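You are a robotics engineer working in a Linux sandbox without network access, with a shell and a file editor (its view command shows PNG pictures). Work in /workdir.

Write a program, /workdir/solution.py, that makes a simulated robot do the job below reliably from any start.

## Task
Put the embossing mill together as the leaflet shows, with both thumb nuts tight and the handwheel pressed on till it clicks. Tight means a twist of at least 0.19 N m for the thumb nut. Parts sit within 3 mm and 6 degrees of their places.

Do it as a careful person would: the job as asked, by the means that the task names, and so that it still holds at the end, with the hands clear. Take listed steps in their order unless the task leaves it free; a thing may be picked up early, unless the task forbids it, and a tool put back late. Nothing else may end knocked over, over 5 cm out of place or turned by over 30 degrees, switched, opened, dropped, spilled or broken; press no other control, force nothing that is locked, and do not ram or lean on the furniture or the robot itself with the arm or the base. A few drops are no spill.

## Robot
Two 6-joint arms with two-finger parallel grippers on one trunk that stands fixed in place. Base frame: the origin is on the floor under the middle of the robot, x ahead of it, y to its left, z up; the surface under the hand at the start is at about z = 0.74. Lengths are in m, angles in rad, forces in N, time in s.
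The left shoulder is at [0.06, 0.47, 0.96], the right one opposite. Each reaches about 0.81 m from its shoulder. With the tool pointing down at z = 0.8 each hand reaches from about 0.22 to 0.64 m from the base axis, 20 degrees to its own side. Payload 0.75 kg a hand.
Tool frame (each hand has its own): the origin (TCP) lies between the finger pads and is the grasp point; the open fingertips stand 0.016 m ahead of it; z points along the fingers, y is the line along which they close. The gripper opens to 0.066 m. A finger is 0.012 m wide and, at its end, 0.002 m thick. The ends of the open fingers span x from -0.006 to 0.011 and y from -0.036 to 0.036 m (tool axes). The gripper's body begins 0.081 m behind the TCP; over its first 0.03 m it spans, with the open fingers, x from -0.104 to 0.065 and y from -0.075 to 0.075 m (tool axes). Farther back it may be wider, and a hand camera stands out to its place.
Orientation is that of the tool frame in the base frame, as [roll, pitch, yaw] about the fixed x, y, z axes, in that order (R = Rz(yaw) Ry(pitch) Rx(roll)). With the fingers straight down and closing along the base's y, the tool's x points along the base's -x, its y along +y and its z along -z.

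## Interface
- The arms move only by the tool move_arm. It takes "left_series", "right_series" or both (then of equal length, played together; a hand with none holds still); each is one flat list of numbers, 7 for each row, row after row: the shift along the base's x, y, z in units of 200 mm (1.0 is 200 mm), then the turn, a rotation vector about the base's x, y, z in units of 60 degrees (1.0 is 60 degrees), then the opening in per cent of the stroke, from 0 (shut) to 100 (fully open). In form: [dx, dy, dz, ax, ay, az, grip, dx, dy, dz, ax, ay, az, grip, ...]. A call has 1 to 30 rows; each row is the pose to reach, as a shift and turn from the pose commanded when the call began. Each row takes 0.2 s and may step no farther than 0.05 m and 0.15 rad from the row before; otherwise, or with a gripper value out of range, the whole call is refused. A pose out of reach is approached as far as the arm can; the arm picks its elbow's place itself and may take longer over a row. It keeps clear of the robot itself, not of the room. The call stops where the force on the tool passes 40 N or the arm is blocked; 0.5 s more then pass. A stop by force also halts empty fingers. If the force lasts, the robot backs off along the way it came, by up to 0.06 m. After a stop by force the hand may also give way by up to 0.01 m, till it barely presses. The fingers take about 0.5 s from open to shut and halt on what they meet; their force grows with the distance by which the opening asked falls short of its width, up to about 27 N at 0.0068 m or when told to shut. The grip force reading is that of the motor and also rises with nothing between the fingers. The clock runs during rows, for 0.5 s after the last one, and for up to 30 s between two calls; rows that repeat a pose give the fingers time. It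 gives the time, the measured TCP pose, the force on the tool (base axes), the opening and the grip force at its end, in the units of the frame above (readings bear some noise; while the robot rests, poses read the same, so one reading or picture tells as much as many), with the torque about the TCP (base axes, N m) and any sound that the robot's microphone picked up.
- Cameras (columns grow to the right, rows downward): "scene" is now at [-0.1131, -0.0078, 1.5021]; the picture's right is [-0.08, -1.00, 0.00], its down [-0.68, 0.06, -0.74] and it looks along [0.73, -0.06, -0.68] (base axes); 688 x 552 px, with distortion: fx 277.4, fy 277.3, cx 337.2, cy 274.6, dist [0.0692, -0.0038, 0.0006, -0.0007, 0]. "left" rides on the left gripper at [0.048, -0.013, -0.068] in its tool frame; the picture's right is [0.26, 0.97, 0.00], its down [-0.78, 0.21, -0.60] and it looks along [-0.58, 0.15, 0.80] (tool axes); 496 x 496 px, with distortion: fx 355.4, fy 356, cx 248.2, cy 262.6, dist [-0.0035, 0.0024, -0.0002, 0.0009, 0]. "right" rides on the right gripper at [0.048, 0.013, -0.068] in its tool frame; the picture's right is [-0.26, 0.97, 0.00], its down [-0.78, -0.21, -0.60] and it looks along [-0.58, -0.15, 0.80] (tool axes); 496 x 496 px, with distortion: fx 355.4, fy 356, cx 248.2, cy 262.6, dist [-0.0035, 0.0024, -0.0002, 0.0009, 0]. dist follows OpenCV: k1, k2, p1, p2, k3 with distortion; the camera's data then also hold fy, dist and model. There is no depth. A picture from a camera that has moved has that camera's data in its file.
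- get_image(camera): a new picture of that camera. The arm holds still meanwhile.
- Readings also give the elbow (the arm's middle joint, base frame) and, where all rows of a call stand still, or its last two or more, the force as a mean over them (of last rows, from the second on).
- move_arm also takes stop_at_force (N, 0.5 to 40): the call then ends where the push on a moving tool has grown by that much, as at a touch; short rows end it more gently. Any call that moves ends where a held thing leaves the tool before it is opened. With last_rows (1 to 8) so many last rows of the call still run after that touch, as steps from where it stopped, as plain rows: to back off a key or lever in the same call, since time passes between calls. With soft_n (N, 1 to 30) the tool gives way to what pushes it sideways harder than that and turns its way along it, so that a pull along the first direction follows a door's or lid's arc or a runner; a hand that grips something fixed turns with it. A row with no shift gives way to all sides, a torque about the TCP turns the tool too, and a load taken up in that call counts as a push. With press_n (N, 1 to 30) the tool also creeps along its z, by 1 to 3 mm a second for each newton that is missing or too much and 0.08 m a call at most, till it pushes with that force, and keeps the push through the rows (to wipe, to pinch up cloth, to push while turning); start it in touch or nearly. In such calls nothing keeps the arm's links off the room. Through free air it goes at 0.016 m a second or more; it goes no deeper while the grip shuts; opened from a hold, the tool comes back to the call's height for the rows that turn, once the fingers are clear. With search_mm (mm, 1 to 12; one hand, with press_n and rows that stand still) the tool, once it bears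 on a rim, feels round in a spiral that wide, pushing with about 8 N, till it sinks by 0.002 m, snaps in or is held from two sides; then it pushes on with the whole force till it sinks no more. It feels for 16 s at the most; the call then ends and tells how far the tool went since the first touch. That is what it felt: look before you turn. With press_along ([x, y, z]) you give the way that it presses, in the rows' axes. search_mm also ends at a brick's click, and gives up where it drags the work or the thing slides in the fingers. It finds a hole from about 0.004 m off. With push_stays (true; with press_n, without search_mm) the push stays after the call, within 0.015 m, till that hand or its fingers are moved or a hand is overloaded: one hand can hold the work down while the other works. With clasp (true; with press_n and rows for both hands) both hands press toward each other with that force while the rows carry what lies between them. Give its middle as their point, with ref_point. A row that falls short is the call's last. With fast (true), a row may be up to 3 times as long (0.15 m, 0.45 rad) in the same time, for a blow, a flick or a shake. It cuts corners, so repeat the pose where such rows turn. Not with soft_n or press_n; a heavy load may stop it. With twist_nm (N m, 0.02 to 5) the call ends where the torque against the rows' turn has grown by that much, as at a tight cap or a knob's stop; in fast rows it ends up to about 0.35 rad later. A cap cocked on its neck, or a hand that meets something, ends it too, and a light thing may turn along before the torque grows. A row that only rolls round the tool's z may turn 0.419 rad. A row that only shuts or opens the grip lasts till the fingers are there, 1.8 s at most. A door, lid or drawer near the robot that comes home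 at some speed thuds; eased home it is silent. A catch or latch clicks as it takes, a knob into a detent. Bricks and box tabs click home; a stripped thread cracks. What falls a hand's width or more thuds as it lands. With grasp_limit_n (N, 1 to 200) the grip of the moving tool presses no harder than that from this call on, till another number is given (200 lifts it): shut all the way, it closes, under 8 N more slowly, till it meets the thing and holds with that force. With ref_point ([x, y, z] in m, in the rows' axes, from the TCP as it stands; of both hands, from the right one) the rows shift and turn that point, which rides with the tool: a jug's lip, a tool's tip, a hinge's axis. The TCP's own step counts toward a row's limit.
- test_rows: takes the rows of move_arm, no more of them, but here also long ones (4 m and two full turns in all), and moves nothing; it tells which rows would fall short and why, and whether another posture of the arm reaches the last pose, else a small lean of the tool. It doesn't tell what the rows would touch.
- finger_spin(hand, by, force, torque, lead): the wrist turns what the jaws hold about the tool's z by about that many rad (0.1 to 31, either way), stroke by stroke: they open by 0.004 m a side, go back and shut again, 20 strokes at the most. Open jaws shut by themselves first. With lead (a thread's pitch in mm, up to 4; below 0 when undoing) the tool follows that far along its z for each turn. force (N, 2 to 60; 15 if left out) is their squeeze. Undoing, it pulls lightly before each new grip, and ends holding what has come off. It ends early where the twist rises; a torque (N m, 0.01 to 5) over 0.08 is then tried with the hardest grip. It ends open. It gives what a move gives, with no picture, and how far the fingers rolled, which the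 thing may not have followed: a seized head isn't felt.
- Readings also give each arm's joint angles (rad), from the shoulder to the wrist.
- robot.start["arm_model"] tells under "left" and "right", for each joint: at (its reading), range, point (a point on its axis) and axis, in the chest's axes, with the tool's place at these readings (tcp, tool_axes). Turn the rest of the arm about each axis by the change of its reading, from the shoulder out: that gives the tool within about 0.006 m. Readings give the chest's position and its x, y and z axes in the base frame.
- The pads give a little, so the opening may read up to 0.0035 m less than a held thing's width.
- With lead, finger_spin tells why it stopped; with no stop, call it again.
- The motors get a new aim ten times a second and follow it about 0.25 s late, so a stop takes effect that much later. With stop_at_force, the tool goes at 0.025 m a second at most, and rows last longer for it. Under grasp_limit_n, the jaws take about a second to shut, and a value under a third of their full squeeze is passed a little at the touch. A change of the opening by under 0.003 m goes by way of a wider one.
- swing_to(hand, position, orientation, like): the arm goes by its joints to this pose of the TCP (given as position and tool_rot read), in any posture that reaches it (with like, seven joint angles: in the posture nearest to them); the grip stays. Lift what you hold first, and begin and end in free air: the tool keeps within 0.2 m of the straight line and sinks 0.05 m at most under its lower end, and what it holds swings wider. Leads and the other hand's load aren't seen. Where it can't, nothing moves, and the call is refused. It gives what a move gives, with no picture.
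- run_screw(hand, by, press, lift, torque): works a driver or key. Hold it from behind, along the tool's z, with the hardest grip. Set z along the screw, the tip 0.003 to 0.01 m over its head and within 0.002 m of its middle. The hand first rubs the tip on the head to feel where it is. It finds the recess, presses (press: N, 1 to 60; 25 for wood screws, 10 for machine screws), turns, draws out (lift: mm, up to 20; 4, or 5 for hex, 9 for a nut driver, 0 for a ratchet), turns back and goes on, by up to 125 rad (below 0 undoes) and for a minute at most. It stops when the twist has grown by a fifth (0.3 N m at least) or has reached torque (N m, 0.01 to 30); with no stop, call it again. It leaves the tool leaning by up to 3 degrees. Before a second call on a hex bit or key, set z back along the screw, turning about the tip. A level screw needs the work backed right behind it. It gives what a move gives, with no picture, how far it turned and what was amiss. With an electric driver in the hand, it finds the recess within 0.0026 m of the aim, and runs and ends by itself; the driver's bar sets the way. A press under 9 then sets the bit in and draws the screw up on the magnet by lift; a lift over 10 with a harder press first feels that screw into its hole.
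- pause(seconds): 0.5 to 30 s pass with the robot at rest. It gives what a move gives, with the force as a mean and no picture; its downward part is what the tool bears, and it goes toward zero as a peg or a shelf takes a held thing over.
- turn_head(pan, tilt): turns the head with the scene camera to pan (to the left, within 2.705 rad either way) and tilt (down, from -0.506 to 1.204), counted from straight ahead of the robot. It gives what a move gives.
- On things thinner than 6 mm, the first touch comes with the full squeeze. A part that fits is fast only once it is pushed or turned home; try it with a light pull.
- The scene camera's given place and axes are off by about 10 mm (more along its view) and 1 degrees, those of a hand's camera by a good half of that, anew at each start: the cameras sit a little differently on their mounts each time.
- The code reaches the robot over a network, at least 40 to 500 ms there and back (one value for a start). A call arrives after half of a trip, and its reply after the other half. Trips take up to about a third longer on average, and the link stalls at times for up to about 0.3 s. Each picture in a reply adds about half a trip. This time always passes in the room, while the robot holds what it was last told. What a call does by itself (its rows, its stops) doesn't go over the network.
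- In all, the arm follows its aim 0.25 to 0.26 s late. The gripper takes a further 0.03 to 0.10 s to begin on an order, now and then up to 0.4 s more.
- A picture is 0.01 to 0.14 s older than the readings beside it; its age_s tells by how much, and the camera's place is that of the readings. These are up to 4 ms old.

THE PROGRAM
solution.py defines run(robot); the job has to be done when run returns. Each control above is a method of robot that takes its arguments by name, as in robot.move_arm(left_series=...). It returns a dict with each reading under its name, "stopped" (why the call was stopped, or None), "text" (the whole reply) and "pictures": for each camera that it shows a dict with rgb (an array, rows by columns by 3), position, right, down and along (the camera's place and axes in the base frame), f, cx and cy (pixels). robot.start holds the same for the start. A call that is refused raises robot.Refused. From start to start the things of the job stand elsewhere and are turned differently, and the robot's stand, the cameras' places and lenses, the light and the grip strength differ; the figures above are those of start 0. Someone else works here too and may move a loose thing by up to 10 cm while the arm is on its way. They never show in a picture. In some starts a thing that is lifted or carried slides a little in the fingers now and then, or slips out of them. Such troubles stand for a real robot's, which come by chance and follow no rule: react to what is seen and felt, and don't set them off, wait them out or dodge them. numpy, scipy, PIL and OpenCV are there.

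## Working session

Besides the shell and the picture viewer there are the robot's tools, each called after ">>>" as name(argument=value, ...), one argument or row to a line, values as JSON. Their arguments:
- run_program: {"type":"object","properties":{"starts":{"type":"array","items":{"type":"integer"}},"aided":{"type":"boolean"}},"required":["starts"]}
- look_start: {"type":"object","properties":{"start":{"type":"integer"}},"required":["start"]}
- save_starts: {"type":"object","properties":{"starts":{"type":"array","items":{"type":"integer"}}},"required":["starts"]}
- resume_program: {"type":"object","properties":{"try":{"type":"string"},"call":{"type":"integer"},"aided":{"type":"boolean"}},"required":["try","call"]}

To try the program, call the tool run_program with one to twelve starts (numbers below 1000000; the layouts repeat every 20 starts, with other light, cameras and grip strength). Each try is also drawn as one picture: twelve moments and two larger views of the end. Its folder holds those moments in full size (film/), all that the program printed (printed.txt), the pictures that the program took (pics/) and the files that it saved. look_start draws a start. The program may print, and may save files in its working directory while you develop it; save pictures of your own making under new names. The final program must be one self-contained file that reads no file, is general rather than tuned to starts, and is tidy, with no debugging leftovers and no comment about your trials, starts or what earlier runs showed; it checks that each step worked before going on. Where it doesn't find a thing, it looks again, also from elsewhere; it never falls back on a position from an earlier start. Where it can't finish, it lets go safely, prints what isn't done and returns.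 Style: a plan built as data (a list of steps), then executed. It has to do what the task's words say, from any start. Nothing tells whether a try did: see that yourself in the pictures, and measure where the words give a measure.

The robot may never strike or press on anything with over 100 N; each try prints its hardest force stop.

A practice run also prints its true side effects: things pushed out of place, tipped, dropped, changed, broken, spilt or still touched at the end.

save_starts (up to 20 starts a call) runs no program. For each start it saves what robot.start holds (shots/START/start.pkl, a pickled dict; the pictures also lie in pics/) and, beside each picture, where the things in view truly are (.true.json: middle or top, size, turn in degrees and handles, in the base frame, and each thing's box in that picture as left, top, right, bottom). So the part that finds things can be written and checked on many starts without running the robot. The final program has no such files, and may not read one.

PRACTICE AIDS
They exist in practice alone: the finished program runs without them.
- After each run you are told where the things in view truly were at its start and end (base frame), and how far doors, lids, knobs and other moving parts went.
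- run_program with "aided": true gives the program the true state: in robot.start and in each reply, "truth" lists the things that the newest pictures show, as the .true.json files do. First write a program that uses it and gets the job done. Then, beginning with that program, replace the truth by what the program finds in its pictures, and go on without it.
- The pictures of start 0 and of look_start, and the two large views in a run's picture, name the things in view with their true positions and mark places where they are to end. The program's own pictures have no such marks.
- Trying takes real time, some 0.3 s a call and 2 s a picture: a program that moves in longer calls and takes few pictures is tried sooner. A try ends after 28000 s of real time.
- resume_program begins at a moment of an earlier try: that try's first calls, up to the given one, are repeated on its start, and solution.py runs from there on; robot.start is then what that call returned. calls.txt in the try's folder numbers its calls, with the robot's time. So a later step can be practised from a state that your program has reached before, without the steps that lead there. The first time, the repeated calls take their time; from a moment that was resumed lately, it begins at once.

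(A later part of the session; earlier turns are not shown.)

```bash
cd /workdir; ls runs | tail -20; cat lg.sh; d=$(ls -d runs/037*26* | head -1); echo $d; grep -n "=== step 14" $d/log.txt; awk '/=== step 14/{f=1} f' $d/log.txt | cut -c1-190 | head -230
```

```text
035_start0
035_start1
035_start2
035_start3
036_start14
036_start15
036_start16
036_start17
036_start18
036_start19
036_start20
036_start21
037_start22
037_start23
037_start24
037_start25
037_start26
037_start27
037_start28
037_start34
#!/bin/bash
# lg.sh RUN [from-regex] : compact log
f=$(ls -d runs/$1* | head -1)/log.txt
grep -vE '^      mv|^    fit|^  P[0-9]|offsets|^      push|^      roll' $f | cut -c1-${2:-170}
runs/037_start26
1487:=== step 14 handwheel: call 997, t 1712.1, 1688 s real, 139 s cpu
=== step 14 handwheel: call 997, t 1712.1, 1688 s real, 139 s cpu
 pick handwheel at [ 625.97 -382.09  773.92] by right cost 1.3 grip [11.51  0.    9.45] leans [14, 14]
      mv l c999 err [ 1.35 -1.57  9.26 -0.89 -1.08 -0.46] F [3.1, -1.2, 0.5] w 63.6
      mv r c1002 err [ 2.46  3.31  2.84  0.48 -0.45 -0.07] F [1.2, 0.8, 1.9] w 66.1
  P142 right call 1003 tool [ 616.51 -367.48  844.25] w 66.1
    fit handwheel 0.58 e42 d[-1.06  1.76 -1.   -0.02 -0.    1.16] sd[0.2  0.4  0.76 0.47 0.7  0.54]
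      mv r c1004 err [-0.19 -0.33  0.7   0.04 -0.38  0.08] F [1.3, 0.8, 2.1] w 66.1
  P143 right call 1005 tool [ 618.64 -375.76  806.19] w 66.1
    fit handwheel 0.57 e41 d[-0.38 -0.12  0.53  0.43  0.01  0.17] sd[0.14 0.23 0.39 0.37 0.7  0.42]
      mv r c1007 err [-1.25 -0.68 -0.86  0.04  0.57 -0.28] F [-7.3, -2.2, 2.3] w 59.2
      mv r c1008 err [ 1.22 -0.42  1.06 -0.1  -0.28  0.09] F [-0.1, -0.3, 1.4] w 59.2
      mv r c1009 err [-0.51  0.08 -0.55 -0.04  0.03  0.11] F [2.9, 0.6, 1.6] w 59.2
      mv r c1010 err [-0.74  1.92  0.51 -0.07 -0.09  0.16] F [-5.6, -1.3, 1.3] w 59.2
      mv r c1011 err [ 0.25  0.4   1.8  -0.03 -0.28  0.11] F [-4.4, -0.9, 2.1] w 59.2
      mv r c1012 err [-0.03  0.75 -0.23  0.12  0.13  0.13] F [-4.7, -1.5, 1.6] w 59.2
   shut 50.6 32.8
      mv r c1014 err [-1.84 -0.3  -5.38 -0.05  0.7  -0.02] F [0.7, 0.4, -4.2] w 50.6
      mv r c1015 err [-1.38 -2.59 -0.73 -0.35 -0.12 -0.22] F [1.3, 0.3, -3.4] w 50.6
  P144 right call 1016 tool [ 620.03 -382.99  913.61] w 50.6
    fit handwheel 0.61 e33 d[ 0.03 -0.62  0.2  -0.09  0.03 -0.1 ] sd[0.14 0.22 0.29 0.39 1.18 0.46]
    fit handwheel 0.63 e36 d[ 0.06 -1.11 -0.53  0.42  0.   -0.13] sd[0.12 0.24 0.32 0.42 1.18 0.44]
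      mv r c1019 err [ 4.41  1.88  3.69  0.2  -0.73  0.17] F [0.0, 1.5, 1.1] w 50.6
  P145 right call 1020 tool [391.95 -97.54 824.32] w 50.6
    fit mill frame 0.55 e23 d[-0.22  1.68 -0.32  0.15  0.01  0.25] sd[0.44 0.31 0.3  0.24 0.28 0.33]
    fit handwheel 0.68 e38 d[-0.07  0.06 -0.18 -0.06 -0.06 -0.12] sd[0.18 0.17 0.29 0.77 0.96 0.37]
    fit handwheel 0.67 e38 d[-0.2   0.19 -0.46 -0.23 -0.19 -0.14] sd[0.19 0.2  0.34 0.78 0.96 0.38]
   => along 36.47 (36.7) aside 5.52 off [36.47  3.5   3.97  0.62 -0.5  -0.2 ]
      mv r c1021 err [ 0.19 -1.43  0.3  -0.06  0.13 -0.14] F [-3.9, -3.9, 0.8] w 50.6
      mv r c1022 err [ 0.9  -0.56  1.17 -0.03  0.09 -0.21] F [-4.7, -5.8, 0.0] w 50.6
      mv r c1023 err [ 0.23  0.9   0.54  0.1  -0.06 -0.06] F [-1.0, -2.3, 0.7] w 50.6
      mv r c1024 err [-0.17  0.53 -0.5   0.17 -0.1   0.12] F [1.6, 2.4, 0.9] w 50.6
  P146 right call 1025 tool [379.08 -86.07 819.9 ] w 50.6
    fit mill frame 0.66 e45 d[-0.06  0.09 -0.33  0.22  0.1  -0.01] sd[0.24 0.2  0.24 0.23 0.21 0.19]
    fit handwheel 0.69 e39 d[ 0.01 -0.03 -0.03 -0.03 -0.03 -0.03] sd[0.17 0.17 0.29 0.77 0.95 0.37]
    fit handwheel 0.69 e39 d[ 0.   -0.02 -0.03 -0.04 -0.04 -0.03] sd[0.2  0.19 0.34 0.79 0.96 0.37]
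   => along 19.34 (19.4) aside 0.42 off [19.34  0.27 -0.2   0.24 -0.09  0.09]
      mv r c1026 err [-0.43 -0.11  0.6  -0.    0.26  0.05] F [-5.2, -5.4, -0.2] w 50.6
      mv r c1027 err [-0.18  0.03 -0.16 -0.21 -0.09  0.03] F [-4.2, -3.5, 0.6] w 50.6
      push [-1.2   1.6   0.08] c1028 tool [376.21 -83.12 819.88] F [-4.2, -4.5, 1.0]
      push    at [15.27 -0.21 -0.25]
      push [-1.13  1.66  0.16] c1029 tool [375.06 -81.95 819.42] F [-4.6, -5.0, 0.6]
      push    at [13.65 -0.41 -0.72]
      push [-1.03  1.73  0.44] c1030 tool [375.45 -80.21 819.94] F [-4.9, -6.5, 0.2]
      push    at [12.5   1.03 -0.21]
      push [-1.71  1.2   0.14] c1031 tool [375.65 -80.01 819.63] F [-3.7, -5.6, 0.5]
      push    at [12.48  1.32 -0.54]
      push [-1.85  1.09  0.33] c1032 tool [375.64 -79.83 819.64] F [-0.4, -2.9, -0.5]
      push    at [12.32  1.46 -0.53]
      push [-1.92  1.04  0.33] c1033 tool [375.47 -79.61 819.53] F [2.8, -0.8, 1.3]
      push    at [12.05  1.48 -0.64]
      push [-1.93  1.03  0.39] c1034 tool [375.57 -79.6  819.34] F [2.7, -1.5, -0.2]
      push    at [12.11  1.63 -0.85]
      push [-1.93  1.03  0.47] c1035 tool [375.45 -79.58 819.24] F [3.6, 0.4, 0.0]
      push    at [12.02  1.55 -0.96]
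      push [-1.9   1.06  0.53] c1036 tool [375.34 -79.8  818.84] F [6.0, 0.6, 1.2]
      push    at [12.12  1.39 -1.37]
      mv contact r c1037 err [ 0.01  2.44 -1.41  0.14  0.01  0.15] F [5.4, 6.0, -2.9] w 50.6
  P147 right call 1038 tool [382.99 -89.06 818.63] w 50.6
    fit mill frame 0.61 e36 d[-0.18 -0.02 -0.46  0.16  0.02  0.05] sd[0.33 0.22 0.26 0.22 0.23 0.19]
    fit handwheel 0.68 e39 d[-0.04  0.02 -0.05 -0.   -0.01  0.  ] sd[0.17 0.17 0.28 0.77 0.95 0.37]
    fit handwheel 0.68 e39 d[-0.08  0.05 -0.13 -0.05 -0.05 -0.02] sd[0.19 0.19 0.34 0.79 0.96 0.38]
   => along 24.05 (24.1) aside 2.26 off [24.05  1.62 -1.47  0.05  0.21  0.1 ]
      mv r c1039 err [ 0.6   0.6  -1.19  0.19  0.13  0.12] F [1.8, 1.9, -2.5] w 50.6
      mv r c1040 err [ 0.37  0.27 -0.85 -0.03 -0.23 -0.11] F [0.1, -0.1, -3.3] w 50.6
      mv r c1041 err [ 0.49  0.57  1.02 -0.05 -0.05 -0.07] F [-0.7, -0.9, -3.4] w 50.6
      mv r c1042 err [ 0.11  1.35  0.31  0.41 -0.17  0.3 ] F [2.8, 3.8, -2.1] w 50.6
      mv r c1043 err [-0.14 -0.33  0.11 -0.24 -0.   -0.28] F [5.5, 4.4, -3.2] w 50.6
  P148 right call 1044 tool [379.06 -87.15 820.27] w 50.6
    fit mill frame 0.66 e45 d[ 0.29  0.35 -0.46  0.25  0.08 -0.09] sd[0.24 0.2  0.24 0.22 0.19 0.18]
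    fit handwheel 0.69 e39 d[ 0.02 -0.02 -0.   -0.   -0.    0.  ] sd[0.17 0.16 0.29 0.77 0.96 0.37]
    fit handwheel 0.69 e39 d[ 0.03 -0.02  0.01  0.    0.01  0.01] sd[0.2  0.18 0.34 0.78 0.96 0.37]
   => along 20.05 (20.1) aside 0.70 off [20.05 -0.5   0.25 -0.29 -0.26 -0.12]
      mv r c1045 err [-1.16 -0.6   0.77 -0.11  0.28  0.12] F [1.8, 1.7, -2.0] w 50.6
      mv r c1046 err [-0.04  0.41 -0.37  0.13 -0.21  0.06] F [2.2, 2.2, 1.1] w 50.6
      push [-1.34  1.49  0.23] c1047 tool [377.37 -84.59 818.82] F [0.3, 0.9, -0.4]
      push    at [16.97 -0.23 -1.17]
      push [-1.11  1.66  0.71] c1048 tool [376.33 -83.86 818.91] F [0.8, 1.1, -0.5]
      push    at [15.77 -0.61 -1.1 ]
      push [-0.93  1.8   0.67] c1049 tool [374.61 -82.49 818.53] F [-0.6, -0.7, -0.4]
      push    at [13.63 -1.16 -1.49]
      push [-0.74  1.95  0.8 ] c1050 tool [373.37 -81.85 819.3 ] F [-4.1, -4.0, -0.2]
      push    at [12.37 -1.76 -0.73]
      push [-0.49  2.14  0.39] c1051 tool [374.29 -80.41 821.22] F [-4.7, -5.7, -0.9]
      push    at [11.78 -0.09  1.18]
      push [-1.18  1.62 -0.7 ] c1052 tool [374.66 -80.12 821.64] F [-4.6, -5.9, -0.2]
      push    at [11.78  0.41  1.6 ]
      push [-1.42  1.43 -0.95] c1053 tool [375.25 -79.83 821.66] F [-3.2, -6.9, -0.5]
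      push    at [11.92  1.1   1.59]
      push [-1.67  1.24 -0.82] c1054 tool [375.34 -79.74 821.67] F [-1.6, -6.3, 0.3]
      push    at [11.9   1.27  1.6 ]
      push [-1.72  1.2  -0.78] c1055 tool [375.46 -79.71 821.67] F [-0.6, -6.4, 0.6]
      push    at [11.96  1.41  1.59]
      mv contact r c1056 err [-0.43  0.9  -1.11  0.05  0.23  0.2 ] F [4.6, 5.0, -2.4] w 50.6
  P149 right call 1057 tool [382.68 -90.68 818.83] w 50.6
    fit mill frame 0.59 e34 d[-0.45  0.09 -0.58  0.22  0.03 -0.01] sd[0.32 0.22 0.26 0.22 0.23 0.21]
    fit handwheel 0.69 e40 d[-0.03  0.   -0.02 -0.   -0.01  0.01] sd[0.17 0.17 0.28 0.77 0.95 0.37]
    fit handwheel 0.69 e39 d[-0.06  0.03 -0.08 -0.03 -0.04 -0.  ] sd[0.19 0.19 0.33 0.79 0.96 0.38]
   => along 25.19 (25.3) aside 1.31 off [25.19  0.54 -1.06 -0.17  0.22  0.22]
      mv r c1058 err [-0.73 -0.42 -0.61  0.04  0.18  0.12] F [2.3, 1.5, -2.7] w 50.6
      mv r c1059 err [ 0.08 -0.03 -0.38  0.   -0.12 -0.01] F [4.3, 5.3, -2.4] w 50.6
  P150 right call 1060 tool [379.11 -86.97 819.58] w 50.6
    fit mill frame 0.66 e44 d[-0.32 -0.04 -0.6   0.18  0.1   0.04] sd[0.29 0.2  0.25 0.22 0.22 0.19]
    fit handwheel 0.69 e39 d[ 0.03 -0.02  0.   -0.01 -0.   -0.02] sd[0.17 0.16 0.28 0.77 0.96 0.38]
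    fit handwheel 0.69 e39 d[ 0.05 -0.03  0.04  0.01  0.01 -0.  ] sd[0.19 0.19 0.33 0.78 0.96 0.37]
   => along 20.11 (20.1) aside 0.45 off [20.11  0.27 -0.34  0.06  0.    0.01]
      mv r c1061 err [-0.27  0.27  0.38  0.   -0.15  0.08] F [3.3, 2.8, -2.5] w 50.6
      push [-1.21  1.59 -0.21] c1062 tool [375.15 -83.32 820.58] F [2.1, 1.9, -2.0]
      push    at [14.81 -0.62  0.62]
      push [-0.93  1.81 -0.36] c1063 tool [374.31 -82.12 820.99] F [1.6, 0.4, -2.3]
      push    at [13.35 -0.55  1.02]
      push [-0.96  1.79 -0.6 ] c1064 tool [373.38 -81.05 821.33] F [-0.8, -1.8, -3.3]
      push    at [11.94 -0.6   1.35]
      push [-0.94  1.8  -0.81] c1065 tool [373.57 -80.85 821.73] F [0.4, -3.3, -1.1]
      push    at [11.9  -0.29  1.75]
      push [-1.1   1.68 -0.98] c1066 tool [374.39 -80.22 822.65] F [-2.4, -4.1, -2.6]
      push    at [11.9   0.79  2.64]
      push [-1.45  1.41 -0.95] c1067 tool [376.09 -79.17 824.  ] F [-3.1, -7.6, -1.2]
      push    at [12.11  2.87  3.98]
      push [-1.69  1.22 -0.8 ] c1068 tool [376.49 -78.86 824.41] F [-3.6, -8.0, -1.6]
      push    at [12.1   3.4   4.39]
      push [-1.71  1.21 -0.78] c1069 tool [376.59 -78.76 824.51] F [-2.0, -6.6, 0.0]
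      push    at [12.08  3.56  4.49]
      push [-1.72  1.2  -0.78] c1070 tool [376.68 -78.57 824.43] F [1.2, -4.5, 1.0]
      push    at [11.99  3.76  4.41]
      mv contact r c1071 err [-1.7   0.7   0.68  0.06  0.43  0.16] F [2.4, 1.8, -2.2] w 50.6
  P151 right call 1072 tool [380.81 -91.09 820.58] w 50.6
    fit mill frame 0.62 e40 d[ 0.55  0.7  -0.44  0.27 -0.    0.  ] sd[0.28 0.22 0.24 0.19 0.2  0.17]
    fit handwheel 0.69 e40 d[-0.03  0.01 -0.05 -0.03 -0.02  0.02] sd[0.17 0.17 0.28 0.77 0.95 0.37]
    fit handwheel 0.69 e39 d[-0.06  0.04 -0.11 -0.07 -0.05  0.  ] sd[0.19 0.19 0.32 0.79 0.96 0.38]
   => along 24.35 (24.5) aside 1.90 off [24.36 -1.69  0.58 -0.44  0.26  0.16]
      mv r c1073 err [ 0.85  0.08  0.61  0.21 -0.13 -0.15] F [2.6, 1.3, 0.5] w 50.6
      mv r c1074 err [-1.04 -0.79  0.75 -0.19  0.4  -0.16] F [-0.6, 0.1, 0.4] w 50.6
      mv r c1075 err [-0.15 -0.17 -0.09 -0.01  0.04 -0.04] F [-2.8, -3.2, 1.4] w 50.6
  P152 right call 1076 tool [379.22 -86.86 820.02] w 50.6
    fit mill frame 0.65 e44 d[-0.31 -0.23 -0.69  0.18  0.13  0.01] sd[0.26 0.2  0.25 0.23 0.22 0.2 ]
    fit handwheel 0.69 e39 d[ 0.03 -0.02  0.02 -0.01 -0.   -0.  ] sd[0.17 0.17 0.28 0.77 0.96 0.37]
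    fit handwheel 0.69 e39 d[ 0.06 -0.05  0.08  0.03  0.02  0.01] sd[0.19 0.19 0.33 0.78 0.96 0.37]
   => along 19.92 (20.0) aside 0.33 off [19.92  0.11  0.21  0.29  0.03 -0.11]
      mv r c1077 err [-0.03  0.12  0.28  0.01 -0.16  0.29] F [-2.6, -3.1, 0.6] w 50.6
      push [-1.24  1.57 -0.15] c1078 tool [376.27 -83.13 820.32] F [-4.7, -5.2, 0.7]
      push    at [15.19  0.    0.46]
      push [-1.23  1.58 -0.27] c1079 tool [374.8  -81.34 820.25] F [-3.5, -3.2, 0.0]
      push    at [12.88 -0.06  0.38]
      push [-1.2   1.6  -0.22] c1080 tool [373.88 -80.56 819.64] F [-4.5, -5.1, 0.7]
      push    at [11.7  -0.31 -0.24]
      push [-1.08  1.69  0.15] c1081 tool [374.27 -80.25 819.65] F [-5.1, -7.4, 0.4]
      push    at [11.7   0.24 -0.24]
      push [-1.34  1.49  0.15] c1082 tool [374.39 -80.13 819.65] F [-1.7, -4.7, 0.7]
      push    at [11.67  0.42 -0.23]
      push [-1.42  1.43  0.15] c1083 tool [374.49 -80.13 819.66] F [-1.3, -5.1, 1.3]
      push    at [11.73  0.54 -0.24]
      push [-1.48  1.38  0.15] c1084 tool [374.67 -79.95 819.58] F [-2.3, -5.1, 0.6]
      push    at [11.7   0.83 -0.32]
      push [-1.62  1.28  0.2 ] c1085 tool [374.78 -79.83 819.58] F [-3.6, -7.4, 0.9]
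      push    at [11.68  1.03 -0.32]
      push [-1.71  1.2   0.2 ] c1086 tool [374.98 -79.83 819.55] F [-3.2, -7.8, 0.7]
      push    at [11.81  1.21 -0.37]
      mv contact r c1087 err [-0.21  0.16 -0.42 -0.   -0.1   0.03] F [6.6, 5.6, -2.9] w 50.6
  P153 right call 1088 tool [382.7  -91.52 819.37] w 50.6
    fit mill frame 0.60 e35 d[-0.1   0.4  -0.71  0.25 -0.08 -0.04] sd[0.34 0.22 0.26 0.18 0.22 0.18]
    fit handwheel 0.69 e39 d[-0.04  0.03 -0.05 -0.01 -0.01  0.02] sd[0.17 0.17 0.28 0.77 0.95 0.37]
    fit handwheel 0.69 e39 d[-0.07  0.06 -0.11 -0.04 -0.04  0.01] sd[0.19 0.19 0.33 0.79 0.96 0.38]
   => along 25.99 (26.0) aside 0.64 off [25.99  0.08 -0.58 -0.14  0.01  0.08]
      mv r c1089 err [ 0.87 -0.23  0.94  0.2   0.01 -0.11] F [3.7, 2.9, -2.7] w 50.6
      mv r c1090 err [ 1.1  -0.26  0.14  0.02 -0.26 -0.12] F [1.3, 0.9, -1.1] w 50.6
      mv r c1091 err [-0.78 -0.26  0.29 -0.03  0.21  0.03] F [0.7, 0.6, -0.4] w 50.6
      mv r c1092 err [-0.51 -0.41  0.11 -0.29 -0.   -0.06] F [-3.9, -3.7, -0.4] w 50.6
      mv r c1093 err [ 0.25  0.8   0.76  0.09 -0.16  0.22] F [-2.1, -2.2, 0.3] w 50.6
      mv r c1094 err [-0.44  1.3  -0.13  0.31 -0.01  0.08] F [1.0, 0.2, -0.5] w 50.6
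  P154 right call 1095 tool [378.5  -85.57 819.84] w 50.6
    fit mill frame 0.67 e47 d[ 0.23  0.42 -0.46  0.23  0.11  0.01] sd[0.24 0.19 0.23 0.22 0.2  0.18]
    fit handwheel 0.69 e40 d[ 0.04 -0.04  0.03  0.01  0.01 -0.01] sd[0.17 0.16 0.28 0.77 0.95 0.37]
    fit handwheel 0.69 e40 d[ 0.08 -0.07  0.1   0.05  0.04  0.  ] sd[0.19 0.18 0.33 0.79 0.96 0.37]
   => along 18.68 (18.7) aside 0.34 off [18.68  0.01 -0.15  0.43  0.14  0.07]
      mv r c1096 err [-0.76 -1.09 -0.11 -0.17  0.22  0.12] F [-4.3, -4.3, 0.2] w 50.6
      mv r c1097 err [ 0.36  0.64  0.71  0.06 -0.16  0.01] F [-4.2, -5.3, -0.3] w 50.6
      mv r c1098 err [-0.62 -0.69 -0.66 -0.26  0.24  0.07] F [-3.5, -3.8, 0.5] w 50.6
      mv r c1099 err [ 0.54  1.33 -0.86  0.32 -0.24 -0.07] F [-2.4, -2.7, -0.8] w 50.6
      mv r c1100 err [-0.03  0.56  0.76  0.02  0.1   0.06] F [-3.4, -2.9, -0.9] w 50.6
      push [-1.38  1.47 -0.46] c1101 tool [377.66 -83.66 821.01] F [-0.1, 0.5, -0.1]
      push    at [16.64  0.49  1.01]
      push [-1.46  1.4  -0.6 ] c1102 tool [377.65 -83.56 821.11] F [-1.2, -1.3, -1.5]
      push    at [16.56  0.56  1.11]
      push [-1.49  1.38 -0.66] c1103 tool [375.99 -81.85 820.93] F [-1.1, -1.3, 0.1]
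      push    at [14.2   0.28  0.91]
      push [-1.36  1.48 -0.54] c1104 tool [374.89 -80.87 821.13] F [-2.1, -3.4, -0.1]
      push    at [12.75  0.02  1.1 ]
      push [-1.24  1.57 -0.65] c1105 tool [374.5  -80.32 821.19] F [-3.1, -4.2, 0.9]
      push    at [12.08  0.07  1.15]
      push [-1.26  1.56 -0.68] c1106 tool [374.9  -80.01 821.3 ] F [-3.0, -5.8, 0.2]
      push    at [12.08  0.63  1.25]
      push [-1.52  1.35 -0.74] c1107 tool [375.6  -79.61 820.94] F [-0.6, -4.8, 1.4]
      push    at [12.19  1.49  0.89]
      push [-1.91  1.06 -0.5 ] c1108 tool [375.79 -79.42 820.86] F [0.0, -4.0, 1.0]
      push    at [12.15  1.81  0.8 ]
      push [-1.95  1.02 -0.39] c1109 tool [375.97 -79.34 820.68] F [0.7, -3.5, 2.6]
      push    at [12.2   2.04  0.61]
      mv contact r c1110 err [-0.82 -0.47 -1.84 -0.2   0.08  0.31] F [7.7, 5.7, -3.5] w 50.6
  P155 right call 1111 tool [382.19 -91.79 818.13] w 50.6
    fit mill frame 0.58 e33 d[-0.13  0.24 -0.62  0.16  0.02  0.09] sd[0.31 0.23 0.27 0.19 0.2  0.16]
    fit handwheel 0.69 e39 d[-0.05  0.06 -0.09 -0.04 -0.03  0.  ] sd[0.17 0.17 0.29 0.78 0.95 0.37]
    fit handwheel 0.68 e39 d[-0.09  0.1  -0.18 -0.1  -0.07 -0.  ] sd[0.19 0.19 0.33 0.79 0.96 0.38]
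   => along 26.01 (26.1) aside 2.33 off [26.01 -1.15 -1.98 -0.22 -0.04  0.22]
handwheel: the handwheel does not go onto its shaft
      mv contact r c1112 err [ 0.34  0.52 -3.13 -0.04  0.44  0.19] F [0.4, 0.1, -2.1] w 50.6
      mv r c1114 err [-1.2  -0.29  3.78  0.86 -1.22  0.16] F [3.0, 2.3, 0.2] w 50.6
      mv l c1115 err [ 0.11  2.83 -1.21 -0.06  0.06  0.2 ] F [-2.3, 6.1, -2.9] w 63.6
  P156 left call 1116 tool [ 248.95   47.42 1034.32] w 63.6
    fit mill frame 0.53 e68 d[ 1.37 -3.27 -3.24 -0.07  0.16  0.02] sd[0.3  0.38 0.81 0.34 0.34 0.21]
   offsets [  9.93  -1.96   8.04  -0.17 -46.79 -35.22] [ 31.2  -10.65  19.84 -51.85   8.31 -44.89] [318.98 -11.7  -52.06]
      mv l c1117 err [ 3.82 -3.2   7.33 -0.4  -0.91 -0.14] F [3.6, -2.6, 0.9] w 63.6
      mv r c1119 err [-0.37 -0.1   1.86 -0.01 -0.35  0.09] F [0.6, 0.5, 0.8] w 50.6
  P157 right call 1120 tool [ 389.98 -100.59  822.84] w 50.6
    fit mill frame 0.52 e22 d[-2.18  2.57 -0.25  0.19  0.02 -0.14] sd[0.42 0.32 0.28 0.2  0.25 0.26]
    fit handwheel 0.66 e37 d[-0.06  0.07 -0.08 -0.05 -0.03  0.01] sd[0.17 0.17 0.29 0.78 0.95 0.37]
    fit handwheel 0.66 e37 d[-0.1   0.12 -0.17 -0.12 -0.08  0.  ] sd[0.19 0.19 0.34 0.79 0.96 0.38]
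   => along 36.96 (37.1) aside 2.45 off [36.96  0.21  2.28  0.17 -0.44  0.24]
      mv r c1121 err [-1.82  0.25 -0.71 -0.09  0.23  0.01] F [-2.7, -2.7, 1.1] w 50.6
      mv r c1122 err [-0.69  0.43 -0.77 -0.03  0.03  0.  ] F [-3.5, -2.8, -0.5] w 50.6
      mv r c1123 err [ 0.24 -0.16  0.03 -0.12  0.02  0.  ] F [-2.5, -2.4, -1.3] w 50.6
  P158 right call 1124 tool [379.68 -87.53 820.54] w 50.6
    fit mill frame 0.64 e43 d[ 0.01  0.3  -0.8   0.2   0.05  0.1 ] sd[0.27 0.2  0.25 0.23 0.22 0.19]
    fit handwheel 0.69 e40 d[ 0.05 -0.08  0.06  0.04  0.02 -0.01] sd[0.17 0.16 0.27 0.77 0.96 0.37]
    fit handwheel 0.70 e40 d[ 0.09 -0.12  0.14  0.09  0.06 -0.  ] sd[0.19 0.18 0.32 0.78 0.96 0.37]
   => along 20.42 (20.5) aside 0.75 off [20.42 -0.22  0.66 -0.1  -0.07 -0.11]
      mv r c1125 err [ 1.24 -1.17  1.17 -0.12 -0.04 -0.17] F [-2.5, -3.5, 1.7] w 50.6
      mv r c1126 err [ 0.89 -0.28  0.18  0.22  0.08 -0.01] F [0.6, -0.1, 0.9] w 50.6
      mv r c1127 err [-0.23 -0.78 -1.49 -0.    0.05 -0.03] F [2.4, 1.8, 1.7] w 50.6
      mv r c1128 err [-1.48 -0.91 -1.94 -0.52  0.08 -0.13] F [-2.1, -3.7, 0.4] w 50.6
      mv r c1129 err [-0.57  1.39  1.28  0.09 -0.01  0.36] F [-0.7, -1.3, -0.7] w 50.6
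```

```bash
cd /workdir; cat src/d_fitting.py src/e_finding.py src/g_planning.py
```

```text
# ---------------------------------------------------------------- fitting models to pictures

@dataclass
class Fit:
    pose: np.ndarray
    cov: np.ndarray
    score: float        # share of the expected edges that the picture shows
    evidence: float     # edges shown, less those missed; it tells poses apart that show different edges


class Picture:
    """One picture, with its camera's pose and the solids that ride in front of the camera."""

    BINS = 8

    def __init__(self, data, camera=None, fingers=(), white=None):
        self.rgb = np.asarray(data['rgb'])
        self.size = np.array(self.rgb.shape[1::-1])
        self.focal = np.array([data['f'], data.get('fy', data['f'])])
        self.centre = np.array([data['cx'], data['cy']])
        self.dist = np.array(data.get('dist', np.zeros(5)), float)
        self.camera = self.reported(data) if camera is None else camera
        self.fingers, self.white = list(fingers), white
        self.smooth = cv2.GaussianBlur(self.rgb.astype(np.float32), (0, 0), 0.9)
        mixed = self.smooth @ np.array([[0.4, 1.5, 0], [0.4, -1.5, 1.2], [0.2, 0, -1.2]], np.float32)
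        self.dx, self.dy = (cv2.Sobel(mixed, -1, a, 1 - a, scale=0.125) for a in (1, 0))
        self.level = 1.2 + 0.022 * cv2.GaussianBlur(mixed[..., 0], (0, 0), 3)
        self._maps = {}

    @staticmethod
    def reported(data):
        axes = np.array([data['right'], data['down'], data['along']]).T
        return pose(np.array(data['position']) * 1000, Rotation.from_matrix(axes).as_matrix())

    @property
    def eye(self):
        return self.camera[:3, 3]

    def project(self, points):
        c = apply(inv(self.camera), points)
        x, y = np.moveaxis(np.clip(c[..., :2] / np.maximum(c[..., 2:], 1e-3), -3, 3), -1, 0)
        k1, k2, p1, p2, k3 = self.dist
        r = x * x + y * y
        radial = 1 + np.minimum(r, 4) * (k1 + np.minimum(r, 4) * (k2 + r * k3))
        return self.centre + self.focal * np.stack([x * radial + 2 * p1 * x * y + p2 * (r + 2 * x * x),
                                                    y * radial + 2 * p2 * x * y + p1 * (r + 2 * y * y)], -1)

    def rays(self, pixels):
        flat = ((np.array(pixels, float).reshape(-1, 1, 2) - self.centre) / self.focal)
        flat = cv2.undistortPoints(flat, np.eye(3), self.dist)[:, 0]
        return unit(np.c_[flat, np.ones(len(flat))] @ self.camera[:3, :3].T)

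    def on_plane(self, pixels, z):
        rays = self.rays(pixels)
        return self.eye + rays * (z - self.eye[2]) / np.minimum(rays[:, 2:], -1e-3)

    def inside(self, pixels, margin=3):
        return ((pixels > margin) & (pixels < self.size - 1 - margin)).all(-1)

    @staticmethod
    def sample(image, pixels):
        pixels = np.asarray(pixels, np.float32)
        return cv2.remap(image, pixels[..., 0], pixels[..., 1], cv2.INTER_LINEAR, borderMode=cv2.BORDER_REPLICATE)

    def edge_maps(self, blur):
        """For each edge direction, how near each pixel is to such an edge."""
        if blur not in self._maps:
            xx, xy, yy = ((a * b).sum(-1) for a, b in ((self.dx, self.dx), (self.dx, self.dy), (self.dy, self.dy)))
            disc = cv2.getStructuringElement(cv2.MORPH_ELLIPSE, (2 * (blur // 2) + 1,) * 2)
            maps = []
            for phase in np.arange(self.BINS) * np.pi / self.BINS:
                c, s = np.cos(phase), np.sin(phase)
                across = c * c * xx + 2 * c * s * xy + s * s * yy
                strength = np.maximum(across - 3 * (xx + yy - across), 0).astype(np.float32)
                near = cv2.GaussianBlur(cv2.dilate(strength / (strength + self.level ** 2), disc), (0, 0), blur / 2)
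                near -= 0.5 * cv2.blur(near, (4 * blur + 5,) * 2)
                near[[0, -1], :] = near[:, [0, -1]] = 0.15
                maps.append(near)
            self._maps[blur] = np.array(maps)
        return self._maps[blur]


class Edges:
    """The edge points of a shape that a picture should show."""

    def __init__(self, picture, shape, T, others=(), limit=700):
        self.picture = picture
        points, tangents, marks = shape.outline(apply(inv(T), picture.eye))
        world = apply(T, points)
        pixels = picture.project(world)
        along = picture.project(world + 0.1 * tangents @ T[:3, :3].T) - pixels
        distance = np.linalg.norm(world - picture.eye, axis=1)
        density = np.linalg.norm(along, axis=1) * 10 * distance / picture.focal[0]
        keep = np.nonzero(picture.inside(pixels) & (density > 0.25) & (distance > 20))[0]
        keep = keep[np.linspace(0, len(keep) - 1, min(len(keep), 3 * limit)).astype(int)]
        self.points, self.tangents, self.weight = points[:0], tangents[:0], np.zeros(0)
        if len(keep) == 0:
            return
        bodies = [(shape, T)] + list(others) + picture.fingers
        keep = keep[cast(bodies, picture.eye, picture.rays(pixels[keep]))[0] > distance[keep] - 1.0]
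        if len(keep) == 0:
            return
        normals = unit(along[keep] @ [[0, 1], [-1, 0]])
        (d0, s0, n0), (d1, s1, n1) = (cast(bodies, picture.eye, picture.rays(pixels[keep] + k * normals))
                                      for k in (-1.6, 1.6))
        step = np.abs(np.minimum(d0, 1e4) - np.minimum(d1, 1e4))
        weight = np.select([marks[keep] | (s0 != s1), (n0 * n1).sum(1) < 0.8, step > 6], [1.0, 0.6, 0.3], 0.0)
        weight *= (np.minimum(d0, d1) > distance[keep] - 15) & (s0 != GUARD) & (s1 != GUARD)
        self.index = keep[weight > 0]
        self.points, self.tangents = points[self.index], tangents[self.index]
        self.weight = (weight * np.minimum(density[keep], 1))[weight > 0]
        self.sides = np.c_[s0, s1][weight > 0]

    def linearise(self, T):
        """Pixels, normals in the picture, and how the pixels move with a twist of T."""
        project, arm = self.picture.project, self.points @ T[:3, :3].T
        world = arm + T[:3, 3]
        pixels = project(world)
        rate = np.stack([project(world + 0.05 * e) - pixels for e in np.eye(3)], -1) * 20
        normals = unit(np.einsum('nij,nj->ni', rate, self.tangents @ T[:3, :3].T) @ [[0, 1], [-1, 0]])
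        return pixels, normals, np.concatenate([rate, np.cross(arm[:, None], rate)], -1)

    def match(self, pixels, normals, reach):
        """The offset of the likeliest edge along each normal, and how clear that edge is."""
        picture = self.picture
        offsets = np.arange(-np.ceil(2 * reach + 1), np.ceil(2 * reach + 1) + 0.1, 0.5)
        line = pixels[:, None] + offsets[:, None] * normals[:, None]
        tangents = (normals @ [[0, -1], [1, 0]])[:, None]
        dx, dy = (sum(picture.sample(d, line + k * tangents) for k in (-1.5, 0, 1.5)) / 3
                  for d in (picture.dx, picture.dy))
        nx, ny = normals[:, 0, None, None], normals[:, 1, None, None]
        across, along = ((dx * nx + dy * ny) ** 2).sum(-1), ((dy * nx - dx * ny) ** 2).sum(-1)
        strength = np.maximum(across - 2 * along, 0)
        clear = strength / (strength + picture.sample(picture.level, pixels[:, None]) ** 2)
        peak = np.zeros_like(clear)
        peak[:, 1:-1] = (across[:, 1:-1] >= across[:, :-2]) & (across[:, 1:-1] > across[:, 2:])
        best = (peak * clear * strength ** 0.15 * np.exp(-0.5 * (offsets / reach) ** 2)).argmax(1)
        best, rows = np.clip(best, 1, len(offsets) - 2), np.arange(len(best))
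        a, b, c = (np.sqrt(across[rows, best + k]) for k in (-1, 0, 1))
        between = np.clip(0.5 * (a - c) / np.minimum(a - 2 * b + c, -1e-6), -1, 1)
        return offsets[best] + 0.5 * between, (clear * peak)[rows, best]

    def refine(self, T, prior, information, reaches):
        """Robust least squares of the pose against the picture's edges and the prior."""
        for reach in reaches:
            pixels, normals, rate = self.linearise(T)
            offset, clear = self.match(pixels, normals, reach)
            J = np.einsum('ni,nik->nk', normals, rate)
            step = np.zeros(6)
            for _ in range(3):
                agree = 1 / (1 + ((offset - J @ step) / (0.6 * reach)) ** 2) ** 2
                w = self.weight * clear * agree * 0.35
                H = information + J.T @ (J * w[:, None])
                step = np.linalg.solve(H, J.T @ (w * offset) + information @ difference(prior, T))
            T = nudged(T, step)
        shown = clear * np.exp(-0.5 * ((offset - J @ step) / 0.9) ** 2)
        return Fit(T, np.linalg.inv(H), float(shown @ self.weight / (self.weight.sum() + 8)),
                   float((shown - 0.3) @ self.weight))

    def search(self, T, cov, keep=5):
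        """Likely poses within the prior's spread, by a random search over blurred edge maps."""
        rng = np.random.default_rng(0)
        pixels, normals, rate = self.linearise(T)
        root = np.linalg.cholesky(cov)
        some = rng.choice(len(pixels), min(len(pixels), 220), replace=False, p=self.weight / self.weight.sum())
        pixels, normals, weight = pixels[some], normals[some], self.weight[some] / self.weight[some].sum()
        rate = (rate[some] @ root).reshape(-1, 6)
        bins = np.round(np.arctan2(normals[:, 1], normals[:, 0]) * Picture.BINS / np.pi).astype(int) % Picture.BINS
        metric = rate.T @ rate / len(some)

        def rate_all(guesses, blur):
            at = (guesses @ rate.T).astype(np.float32).reshape(len(guesses), -1, 2) + (pixels + 0.5).astype(np.float32)
            at = np.clip(at.astype(np.int32), 0, self.picture.size - 1)
            return self.picture.edge_maps(blur)[bins, at[..., 1], at[..., 0]] @ weight - 0.004 * (guesses ** 2).sum(1)

        def best_apart(guesses, scores, count, gap):
            chosen = []
            while len(chosen) < count and np.isfinite(scores.max()):
                chosen.append(guesses[scores.argmax()])
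                away = guesses - chosen[-1]
                scores = np.where(((away @ metric) * away).sum(1) < gap ** 2, -np.inf, scores)
            return np.array(chosen)

        guesses = rng.normal(size=(int(np.clip(12 * np.trace(metric), 300, 6000)), 6)) * 1.2
        guesses = best_apart(guesses, rate_all(guesses, 8), 4 * keep, 7)
        for blur, stride, count in ((8, 4.0, 3 * keep), (4, 2.5, 3 * keep), (4, 1.6, 2 * keep), (2, 1.2, keep)):
            steps = rng.normal(size=(len(guesses), 90, 6)) @ np.linalg.cholesky(
                np.linalg.inv(metric / stride ** 2 + 2 * np.eye(6))).T
            guesses = np.r_[guesses, (guesses[:, None] + steps).reshape(-1, 6)]
            guesses = best_apart(guesses, rate_all(guesses, blur), count, blur + 1)
        return [nudged(T, root @ g) for g in guesses]


def fit(picture, shape, prior, cov, others=(), keep=5):
    """The pose of a shape in a picture, given a prior pose and its covariance."""
    edges = Edges(picture, shape, prior, others)
    if len(edges.points) < 15:
        return Fit(prior, cov, 0.0, -np.inf)
    information = np.linalg.inv(cov)

    def merit(found):
        off = difference(found.pose, prior)
        return found.score - 0.003 * off @ information @ off

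    fits = []
    for start in [prior] + edges.search(prior, cov, keep):
        fits.append(edges.refine(start, prior, information, (3, 2, 1.5, 1.2)))
    results = []
    for found in sorted(fits, key=merit)[-2:]:
        for reaches in ((2.5, 1.8, 1.3), (1.3, 1.0, 1.0)):
            edges = Edges(picture, shape, found.pose, others)
            found = (edges.refine(found.pose, prior, information, reaches) if len(edges.points) >= 15
                     else Fit(prior, cov, 0.0, -np.inf))
        results.append(found)
    return max(results, key=merit)


# ---------------------------------------------------------------- finding things by colour

def silhouette(picture, solids, T):
    mask = np.zeros(picture.size[::-1], np.uint8)
    for corners in solids:
        pixels = picture.project(apply(T, corners))
        cv2.fillConvexPoly(mask, cv2.convexHull(np.round(pixels).astype(np.int32)), 1)
    return mask


def materials(picture):
    """The likely stuff at each pixel, and its brightness against the table's."""
    level = np.log((picture.smooth + 6) / (picture.white + 6))
    warm, yellow, light = level[..., 0] - level[..., 1], level[..., 1] - level[..., 2], level[..., 1]
    around = cv2.morphologyEx(light.astype(np.float32), cv2.MORPH_CLOSE, np.ones((61, 61)))
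    dark = (light < -0.8) | (light < np.minimum(around - 0.4, -0.4))
    stuff = np.select([(warm < -0.09) & (np.abs(yellow) < 0.15) & (light < -0.2),
                       (warm > 0.42) & (yellow < 0.55 * warm),
                       (warm > 0.29) & (yellow > 0.38) & (warm > 0.48 * yellow),
                       (yellow > 0.44) & (warm > 0.1),
                       (np.abs(warm) < 0.15) & (np.abs(yellow) < 0.2) & dark,
                       (np.abs(warm) < 0.1) & (np.abs(yellow) < 0.14)],
                      [GREEN, RED, BRONZE, BRASS, BLACK, WHITE], 0)
    for shape, T in picture.fingers:
        stuff[cv2.dilate(silhouette(picture, shape.corners, T), np.ones((5, 5))) > 0] = GUARD
    return stuff, light


def on_bench(point):
    return 190 < point[0] < 790 and abs(point[1]) < 560


def blob_guesses(picture, kind, stuff, others):
    """For each patch of the kind's colour that no other thing explains, the lying poses that cover it best."""
    colours = (BRONZE, BRASS) if kind.stuff in (BRONZE, BRASS) else (kind.stuff,)
    free = (stuff != GUARD).astype(np.uint8)
    for shape, T in others:
        alike = [corners for corners, colour in zip(shape.corners, shape.stuff) if colour in colours]
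        free[cv2.dilate(silhouette(picture, alike, T), np.ones((5, 5))) > 0] = 0
    glare = np.ones((9, 9) if BRASS in colours else (3, 3))
    mask = cv2.morphologyEx(np.isin(stuff, colours) & free, cv2.MORPH_CLOSE, glare)
    count, labels, stats, centres = cv2.connectedComponentsWithStats(
        cv2.morphologyEx(mask, cv2.MORPH_OPEN, np.ones((3, 3))))

    def laid(way, pixel):
        height = apply(way, kind.middle)[2] - kind.foot(way)
        rise = -0.25 * height if kind.stuff == GREEN else 7
        return shift(*picture.on_plane(pixel, TABLE + height + rise)[0]) @ way @ shift(*-kind.middle)

    for label in range(1, count):
        blob, centre, area = (labels == label).astype(np.uint8), centres[label], stats[label, cv2.CC_STAT_AREA]
        T = laid(SAME, centre)
        if (area < 40 or not on_bench(T[:3, 3]) or (stuff[blob > 0] == kind.stuff).mean() < 0.25
                or not 0.3 < area / (silhouette(picture, kind.body, T).sum() + 1) < 2.2):
            continue
        rated, guesses = [], []
        for way in kind.lying:
            drawn = cv2.moments(silhouette(picture, kind.body, laid(way, centre)) & free, True)
            if drawn['m00']:
                T = laid(way, 2 * centre - np.array([drawn['m10'], drawn['m01']]) / drawn['m00'])
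                drawn = silhouette(picture, kind.body, T) & free
                overlap = cv2.countNonZero(drawn & blob) / cv2.countNonZero(drawn | blob)
                rated.append((overlap + 0.03 * (way[2, 2] > 0.99), T))
        for overlap, T in sorted(rated, key=lambda r: -r[0]):
            alike = [U for U in guesses if np.abs((T - U)[2, :3]).max() < 0.01]
            if overlap > 0.45 and len(alike) < 2 and all(kind.apart(T, U) > 20 for U in alike):
                guesses.append(T)
        yield guesses


def hole_guesses(picture, kind, stuff, light):
    """Poses of a plate, from pairs of dark spots in a grey surface that lie as far apart as its holes."""
    size = 2 * int(5.5 * picture.focal[0] / (picture.eye[2] - TABLE)) + 1
    spots = cv2.morphologyEx(light.astype(np.float32), cv2.MORPH_BLACKHAT,
                             cv2.getStructuringElement(cv2.MORPH_ELLIPSE, (size, size)))
    _, _, stats, centres = cv2.connectedComponentsWithStats((spots > 0.33).astype(np.uint8))
    pale = (stuff == WHITE) | (picture.smooth.max(-1) > 248)
    grey = cv2.blur(pale.astype(np.float32), (size, size))
    holes = [picture.on_plane(c, TABLE + 18)[0] for c, (_, _, w, h, area) in zip(centres, stats)
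             if max(w, h) < 1.3 * size and area > 0.03 * size ** 2 and grey[int(c[1]), int(c[0])] > 0.4]
    for a, b in combinations([hole for hole in holes if on_bench(hole)], 2):
        between = picture.project(a + np.linspace(0.25, 0.75, 7)[:, None] * (b - a)).astype(int)
        if (abs(np.linalg.norm(b - a) / np.linalg.norm(kind.holes) - 1) < 0.12
                and pale[between[:, 1], between[:, 0]].mean() > 0.6):
            yaw = np.degrees(np.arctan2(*(b - a)[1::-1]) - np.arctan2(*kind.holes[1::-1]))
            yield [shift(*(a + b) / 2 - 8 * EZ) @ turn(EZ, yaw)]


def right_way_round(picture, kind, found, others):
    """The fit, or that of the flipped part if the picture speaks for it."""
    if kind.flip is None:
        return found
    rival = fit(picture, kind.shape, found.pose @ kind.flip, spread(1, 1), others, keep=2)
    overturning = 0.015 * (found.pose[2, 2] - rival.pose[2, 2])
    return rival if rival.evidence > 1.08 * found.evidence + 1 and rival.score > found.score + overturning else found


def find(picture, kind, tilt=0.8, others=()):
    """All things of a kind that lie in view; tilt is how well the camera's own tilt is known."""
    stuff, light = materials(picture)
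    groups = (blob_guesses(picture, kind, stuff, others) if kind.holes is None
              else hole_guesses(picture, kind, stuff, light))
    found = []
    for guesses in groups:
        fits = []
        for T in guesses:
            middle = apply(T, kind.middle)
            slide = np.r_[(middle - picture.eye) / (middle[2] - picture.eye[2]), 0, 0, 0]
            mm, degrees = (10, 9) if kind.stuff == GREEN else (3, 6)
            cov = spread((mm + tilt, mm + tilt, 3), (tilt, tilt, degrees)) + np.outer(slide, slide) * (6 + 2 * tilt) ** 2
            fits.append(fit(picture, kind.shape, T, carried(cov, middle, T[:3, 3]), others))
        best = max(fits, key=lambda f: f.evidence * (1.15 if f.pose[2, 2] > 0.9 else 1), default=None)
        if best and best.score > 0.4 and abs(kind.foot(best.pose) - TABLE - 7) < 22 + 5 * tilt:
            found.append(right_way_round(picture, kind, best, others))
    return sorted(found, key=lambda f: -f.score)


def fit_all(pictures, kind, guesses, others):
    """The pose of a part that several pictures bear out best; its score is their mean."""
    fits = [Fit(T, carried(spread(5, (7, 7, 9)), apply(T, kind.middle), T[:3, 3]), 0, 0) for T in guesses]
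    for turns, picture in enumerate(2 * pictures):
        renewed = []
        for old in fits:
            new = fit(picture, kind.shape, old.pose, old.cov + spread(2, 1), others, keep=3)
            fresh = turns != len(pictures)
            renewed.append(Fit(new.pose, new.cov, fresh * old.score + new.score / len(pictures),
                               fresh * old.evidence + max(new.evidence, 0)))
        fits = []
        for new in sorted(renewed, key=lambda f: -f.evidence):
            if len(fits) < max(4, len(renewed) // 2) and all(kind.apart(new.pose, f.pose) > 8 for f in fits):
                fits.append(new)
    return fits[0]


# ---------------------------------------------------------------- choosing grips and views

STEEPEST = 38.0     # how far the hand can lean with its fingertips on the table, in degrees


@dataclass(eq=False)
class Thing:
    kind: Kind
    pose: np.ndarray
    examined: bool = False      # it has been seen from several sides, so that its way round is sure

    @property
    def body(self):
        return self.kind.shape, self.pose

    @property
    def middle(self):
        return apply(self.pose, self.kind.middle)


@dataclass
class Site:
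    """Where a part is to be gripped or let go, and what the hand has to keep clear of there."""
    pose: np.ndarray
    things: list
    floor: float = TABLE
    way: np.ndarray = None      # the direction in which the hand comes and goes; by default its own
    play: float = 7.0           # how far the fingers stand off the part on each side
    upright: bool = False       # the tool has to stand in line with the part
    twins: list = None          # the part's turns that will do here, if not all of them
    room: float = 0.5           # the least gap that the hand has to keep


@dataclass
class Choice:
    arm: Arm
    grip: np.ndarray
    width: float
    tools: list                 # the tool's pose at each site
    cost: float


def gap(shape, T, things):
    """Roughly the least distance between a shape and the things, up to 10 mm."""
    least, points = 10.0, apply(T, shape.edges[:, :3])
    for thing in things:
        local = apply(inv(thing.pose), points)
        corners = thing.kind.corners
        local = local[((local > corners.min(0) - 10) & (local < corners.max(0) + 10)).all(1)]
        if len(local):
            rim = apply(inv(T) @ thing.pose, thing.kind.shape.edges[::2, :3])
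            least = min(least, -thing.kind.shape.depth(local).max(), -shape.depth(rim).max())
    return least


def withdrawn(tool, site, distance):
    return shift(*distance * (-tool[:3, 2] if site.way is None else site.way)) @ tool


def crowding(tool, width, site):
    """What it costs that the open hand comes near things on its way in and out."""
    hand = hand_shape(round(min(width + 2 * site.play, STROKE)))
    least = 3 + apply(tool, np.concatenate(hand.corners))[:, 2].min() - site.floor
    least = least if least > 3 + site.room else -np.inf
    for distance in (0, 12, 30, 55):
        if least > site.room:
            least = min(least, gap(hand, withdrawn(tool, site, distance), site.things))
    return max(0.0, 8 - least) ** 2 / 10 if least > site.room else np.inf


def choose(arms, kind, sites, grips=None):
    """The arm and grip that serve best at all the sites, or None."""
    options = []
    for arm in arms:
        for hold, width, cost in grips or kind.grips:
            ranked = []
            for site in sites:
                tools = [T for T in (site.pose @ twin @ hold for twin in site.twins or kind.twins)
                         if T[2, 2] < (-0.995 if site.upright else -0.6)]
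                costs = [arm.strain(T) + 0.5 * arm.strain(withdrawn(T, site, 25)) + 6 * (1 + T[2, 2])
                         + (abs(arm.solve(T)[5]) if site.upright else 0) for T in tools]
                ranked.append(sorted((r for r in zip(costs, tools) if r[0] < np.inf), key=lambda r: r[0]))
            if all(ranked):
                options.append((cost + sum(r[0][0] for r in ranked), cost, arm, hold, width, ranked))
    best = None
    for bound, cost, arm, hold, width, ranked in sorted(options, key=lambda option: option[0]):
        if best and bound >= best.cost:
            break
        tools = []
        for site, candidates in zip(sites, ranked):
            least, tool = np.inf, None
            for strain, T in candidates if cost < np.inf else ():
                if strain < least and (total := strain + arm.misgiving(T) + crowding(T, width, site)) < least:
                    least, tool = total, T
            cost += least
            tools.append(tool)
        if cost < (best.cost if best else np.inf):
            best = Choice(arm, hold, width, tools, cost)
    return best


def laying(kind, grip):
    """What it costs to lay a part so gripped into its handiest rest, and the turn from which it tips into that."""
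    ways = []
    for number, rest in enumerate(kind.rests):
        T = min((rest @ twin for twin in kind.twins), key=lambda T: (T @ grip)[2, 2])
        along = (T @ grip)[:3, 2]
        tilt = max(0, angle(along, -EZ) - STEEPEST)
        ways.append((max(tilt, kind.steady), 20 * number + tilt / 2, turn(unit(np.cross(along, -EZ)), tilt) @ T))
    return min(ways, key=lambda way: way[:2])[1:]


def view(arm, point, distance, roll=0.0, lean=0.0):
    """A pose from which the hand's camera sees a point above the fingertips, rolled and leaning about as wished."""
    sight = unit(np.array([12.0, 0, 16]) - arm.mount[:3, 3])
    bearing = np.degrees(np.arctan2(*(point - SHOULDERS[arm.side])[1::-1]))
    rated = []
    for r in range(-150, 151, 15):
        for tilt in range(-10, 51, 10):
            T = turn(EZ, bearing) @ turn(EY, -tilt) @ turn(EZ, r) @ DOWN
            T[:3, 3] = point - apply(T, arm.mount[:3, 3] + distance * sight)
            if arm.lowest(T) > SKY - 5 and T[0, 3] > 240:
                rated.append((arm.strain(T) + abs(r - roll) / 30 + abs(tilt - lean) / 10, T))
    cost, T = min(rated, key=lambda r: r[0], default=(np.inf, None))
    return T if cost < np.inf else None
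```

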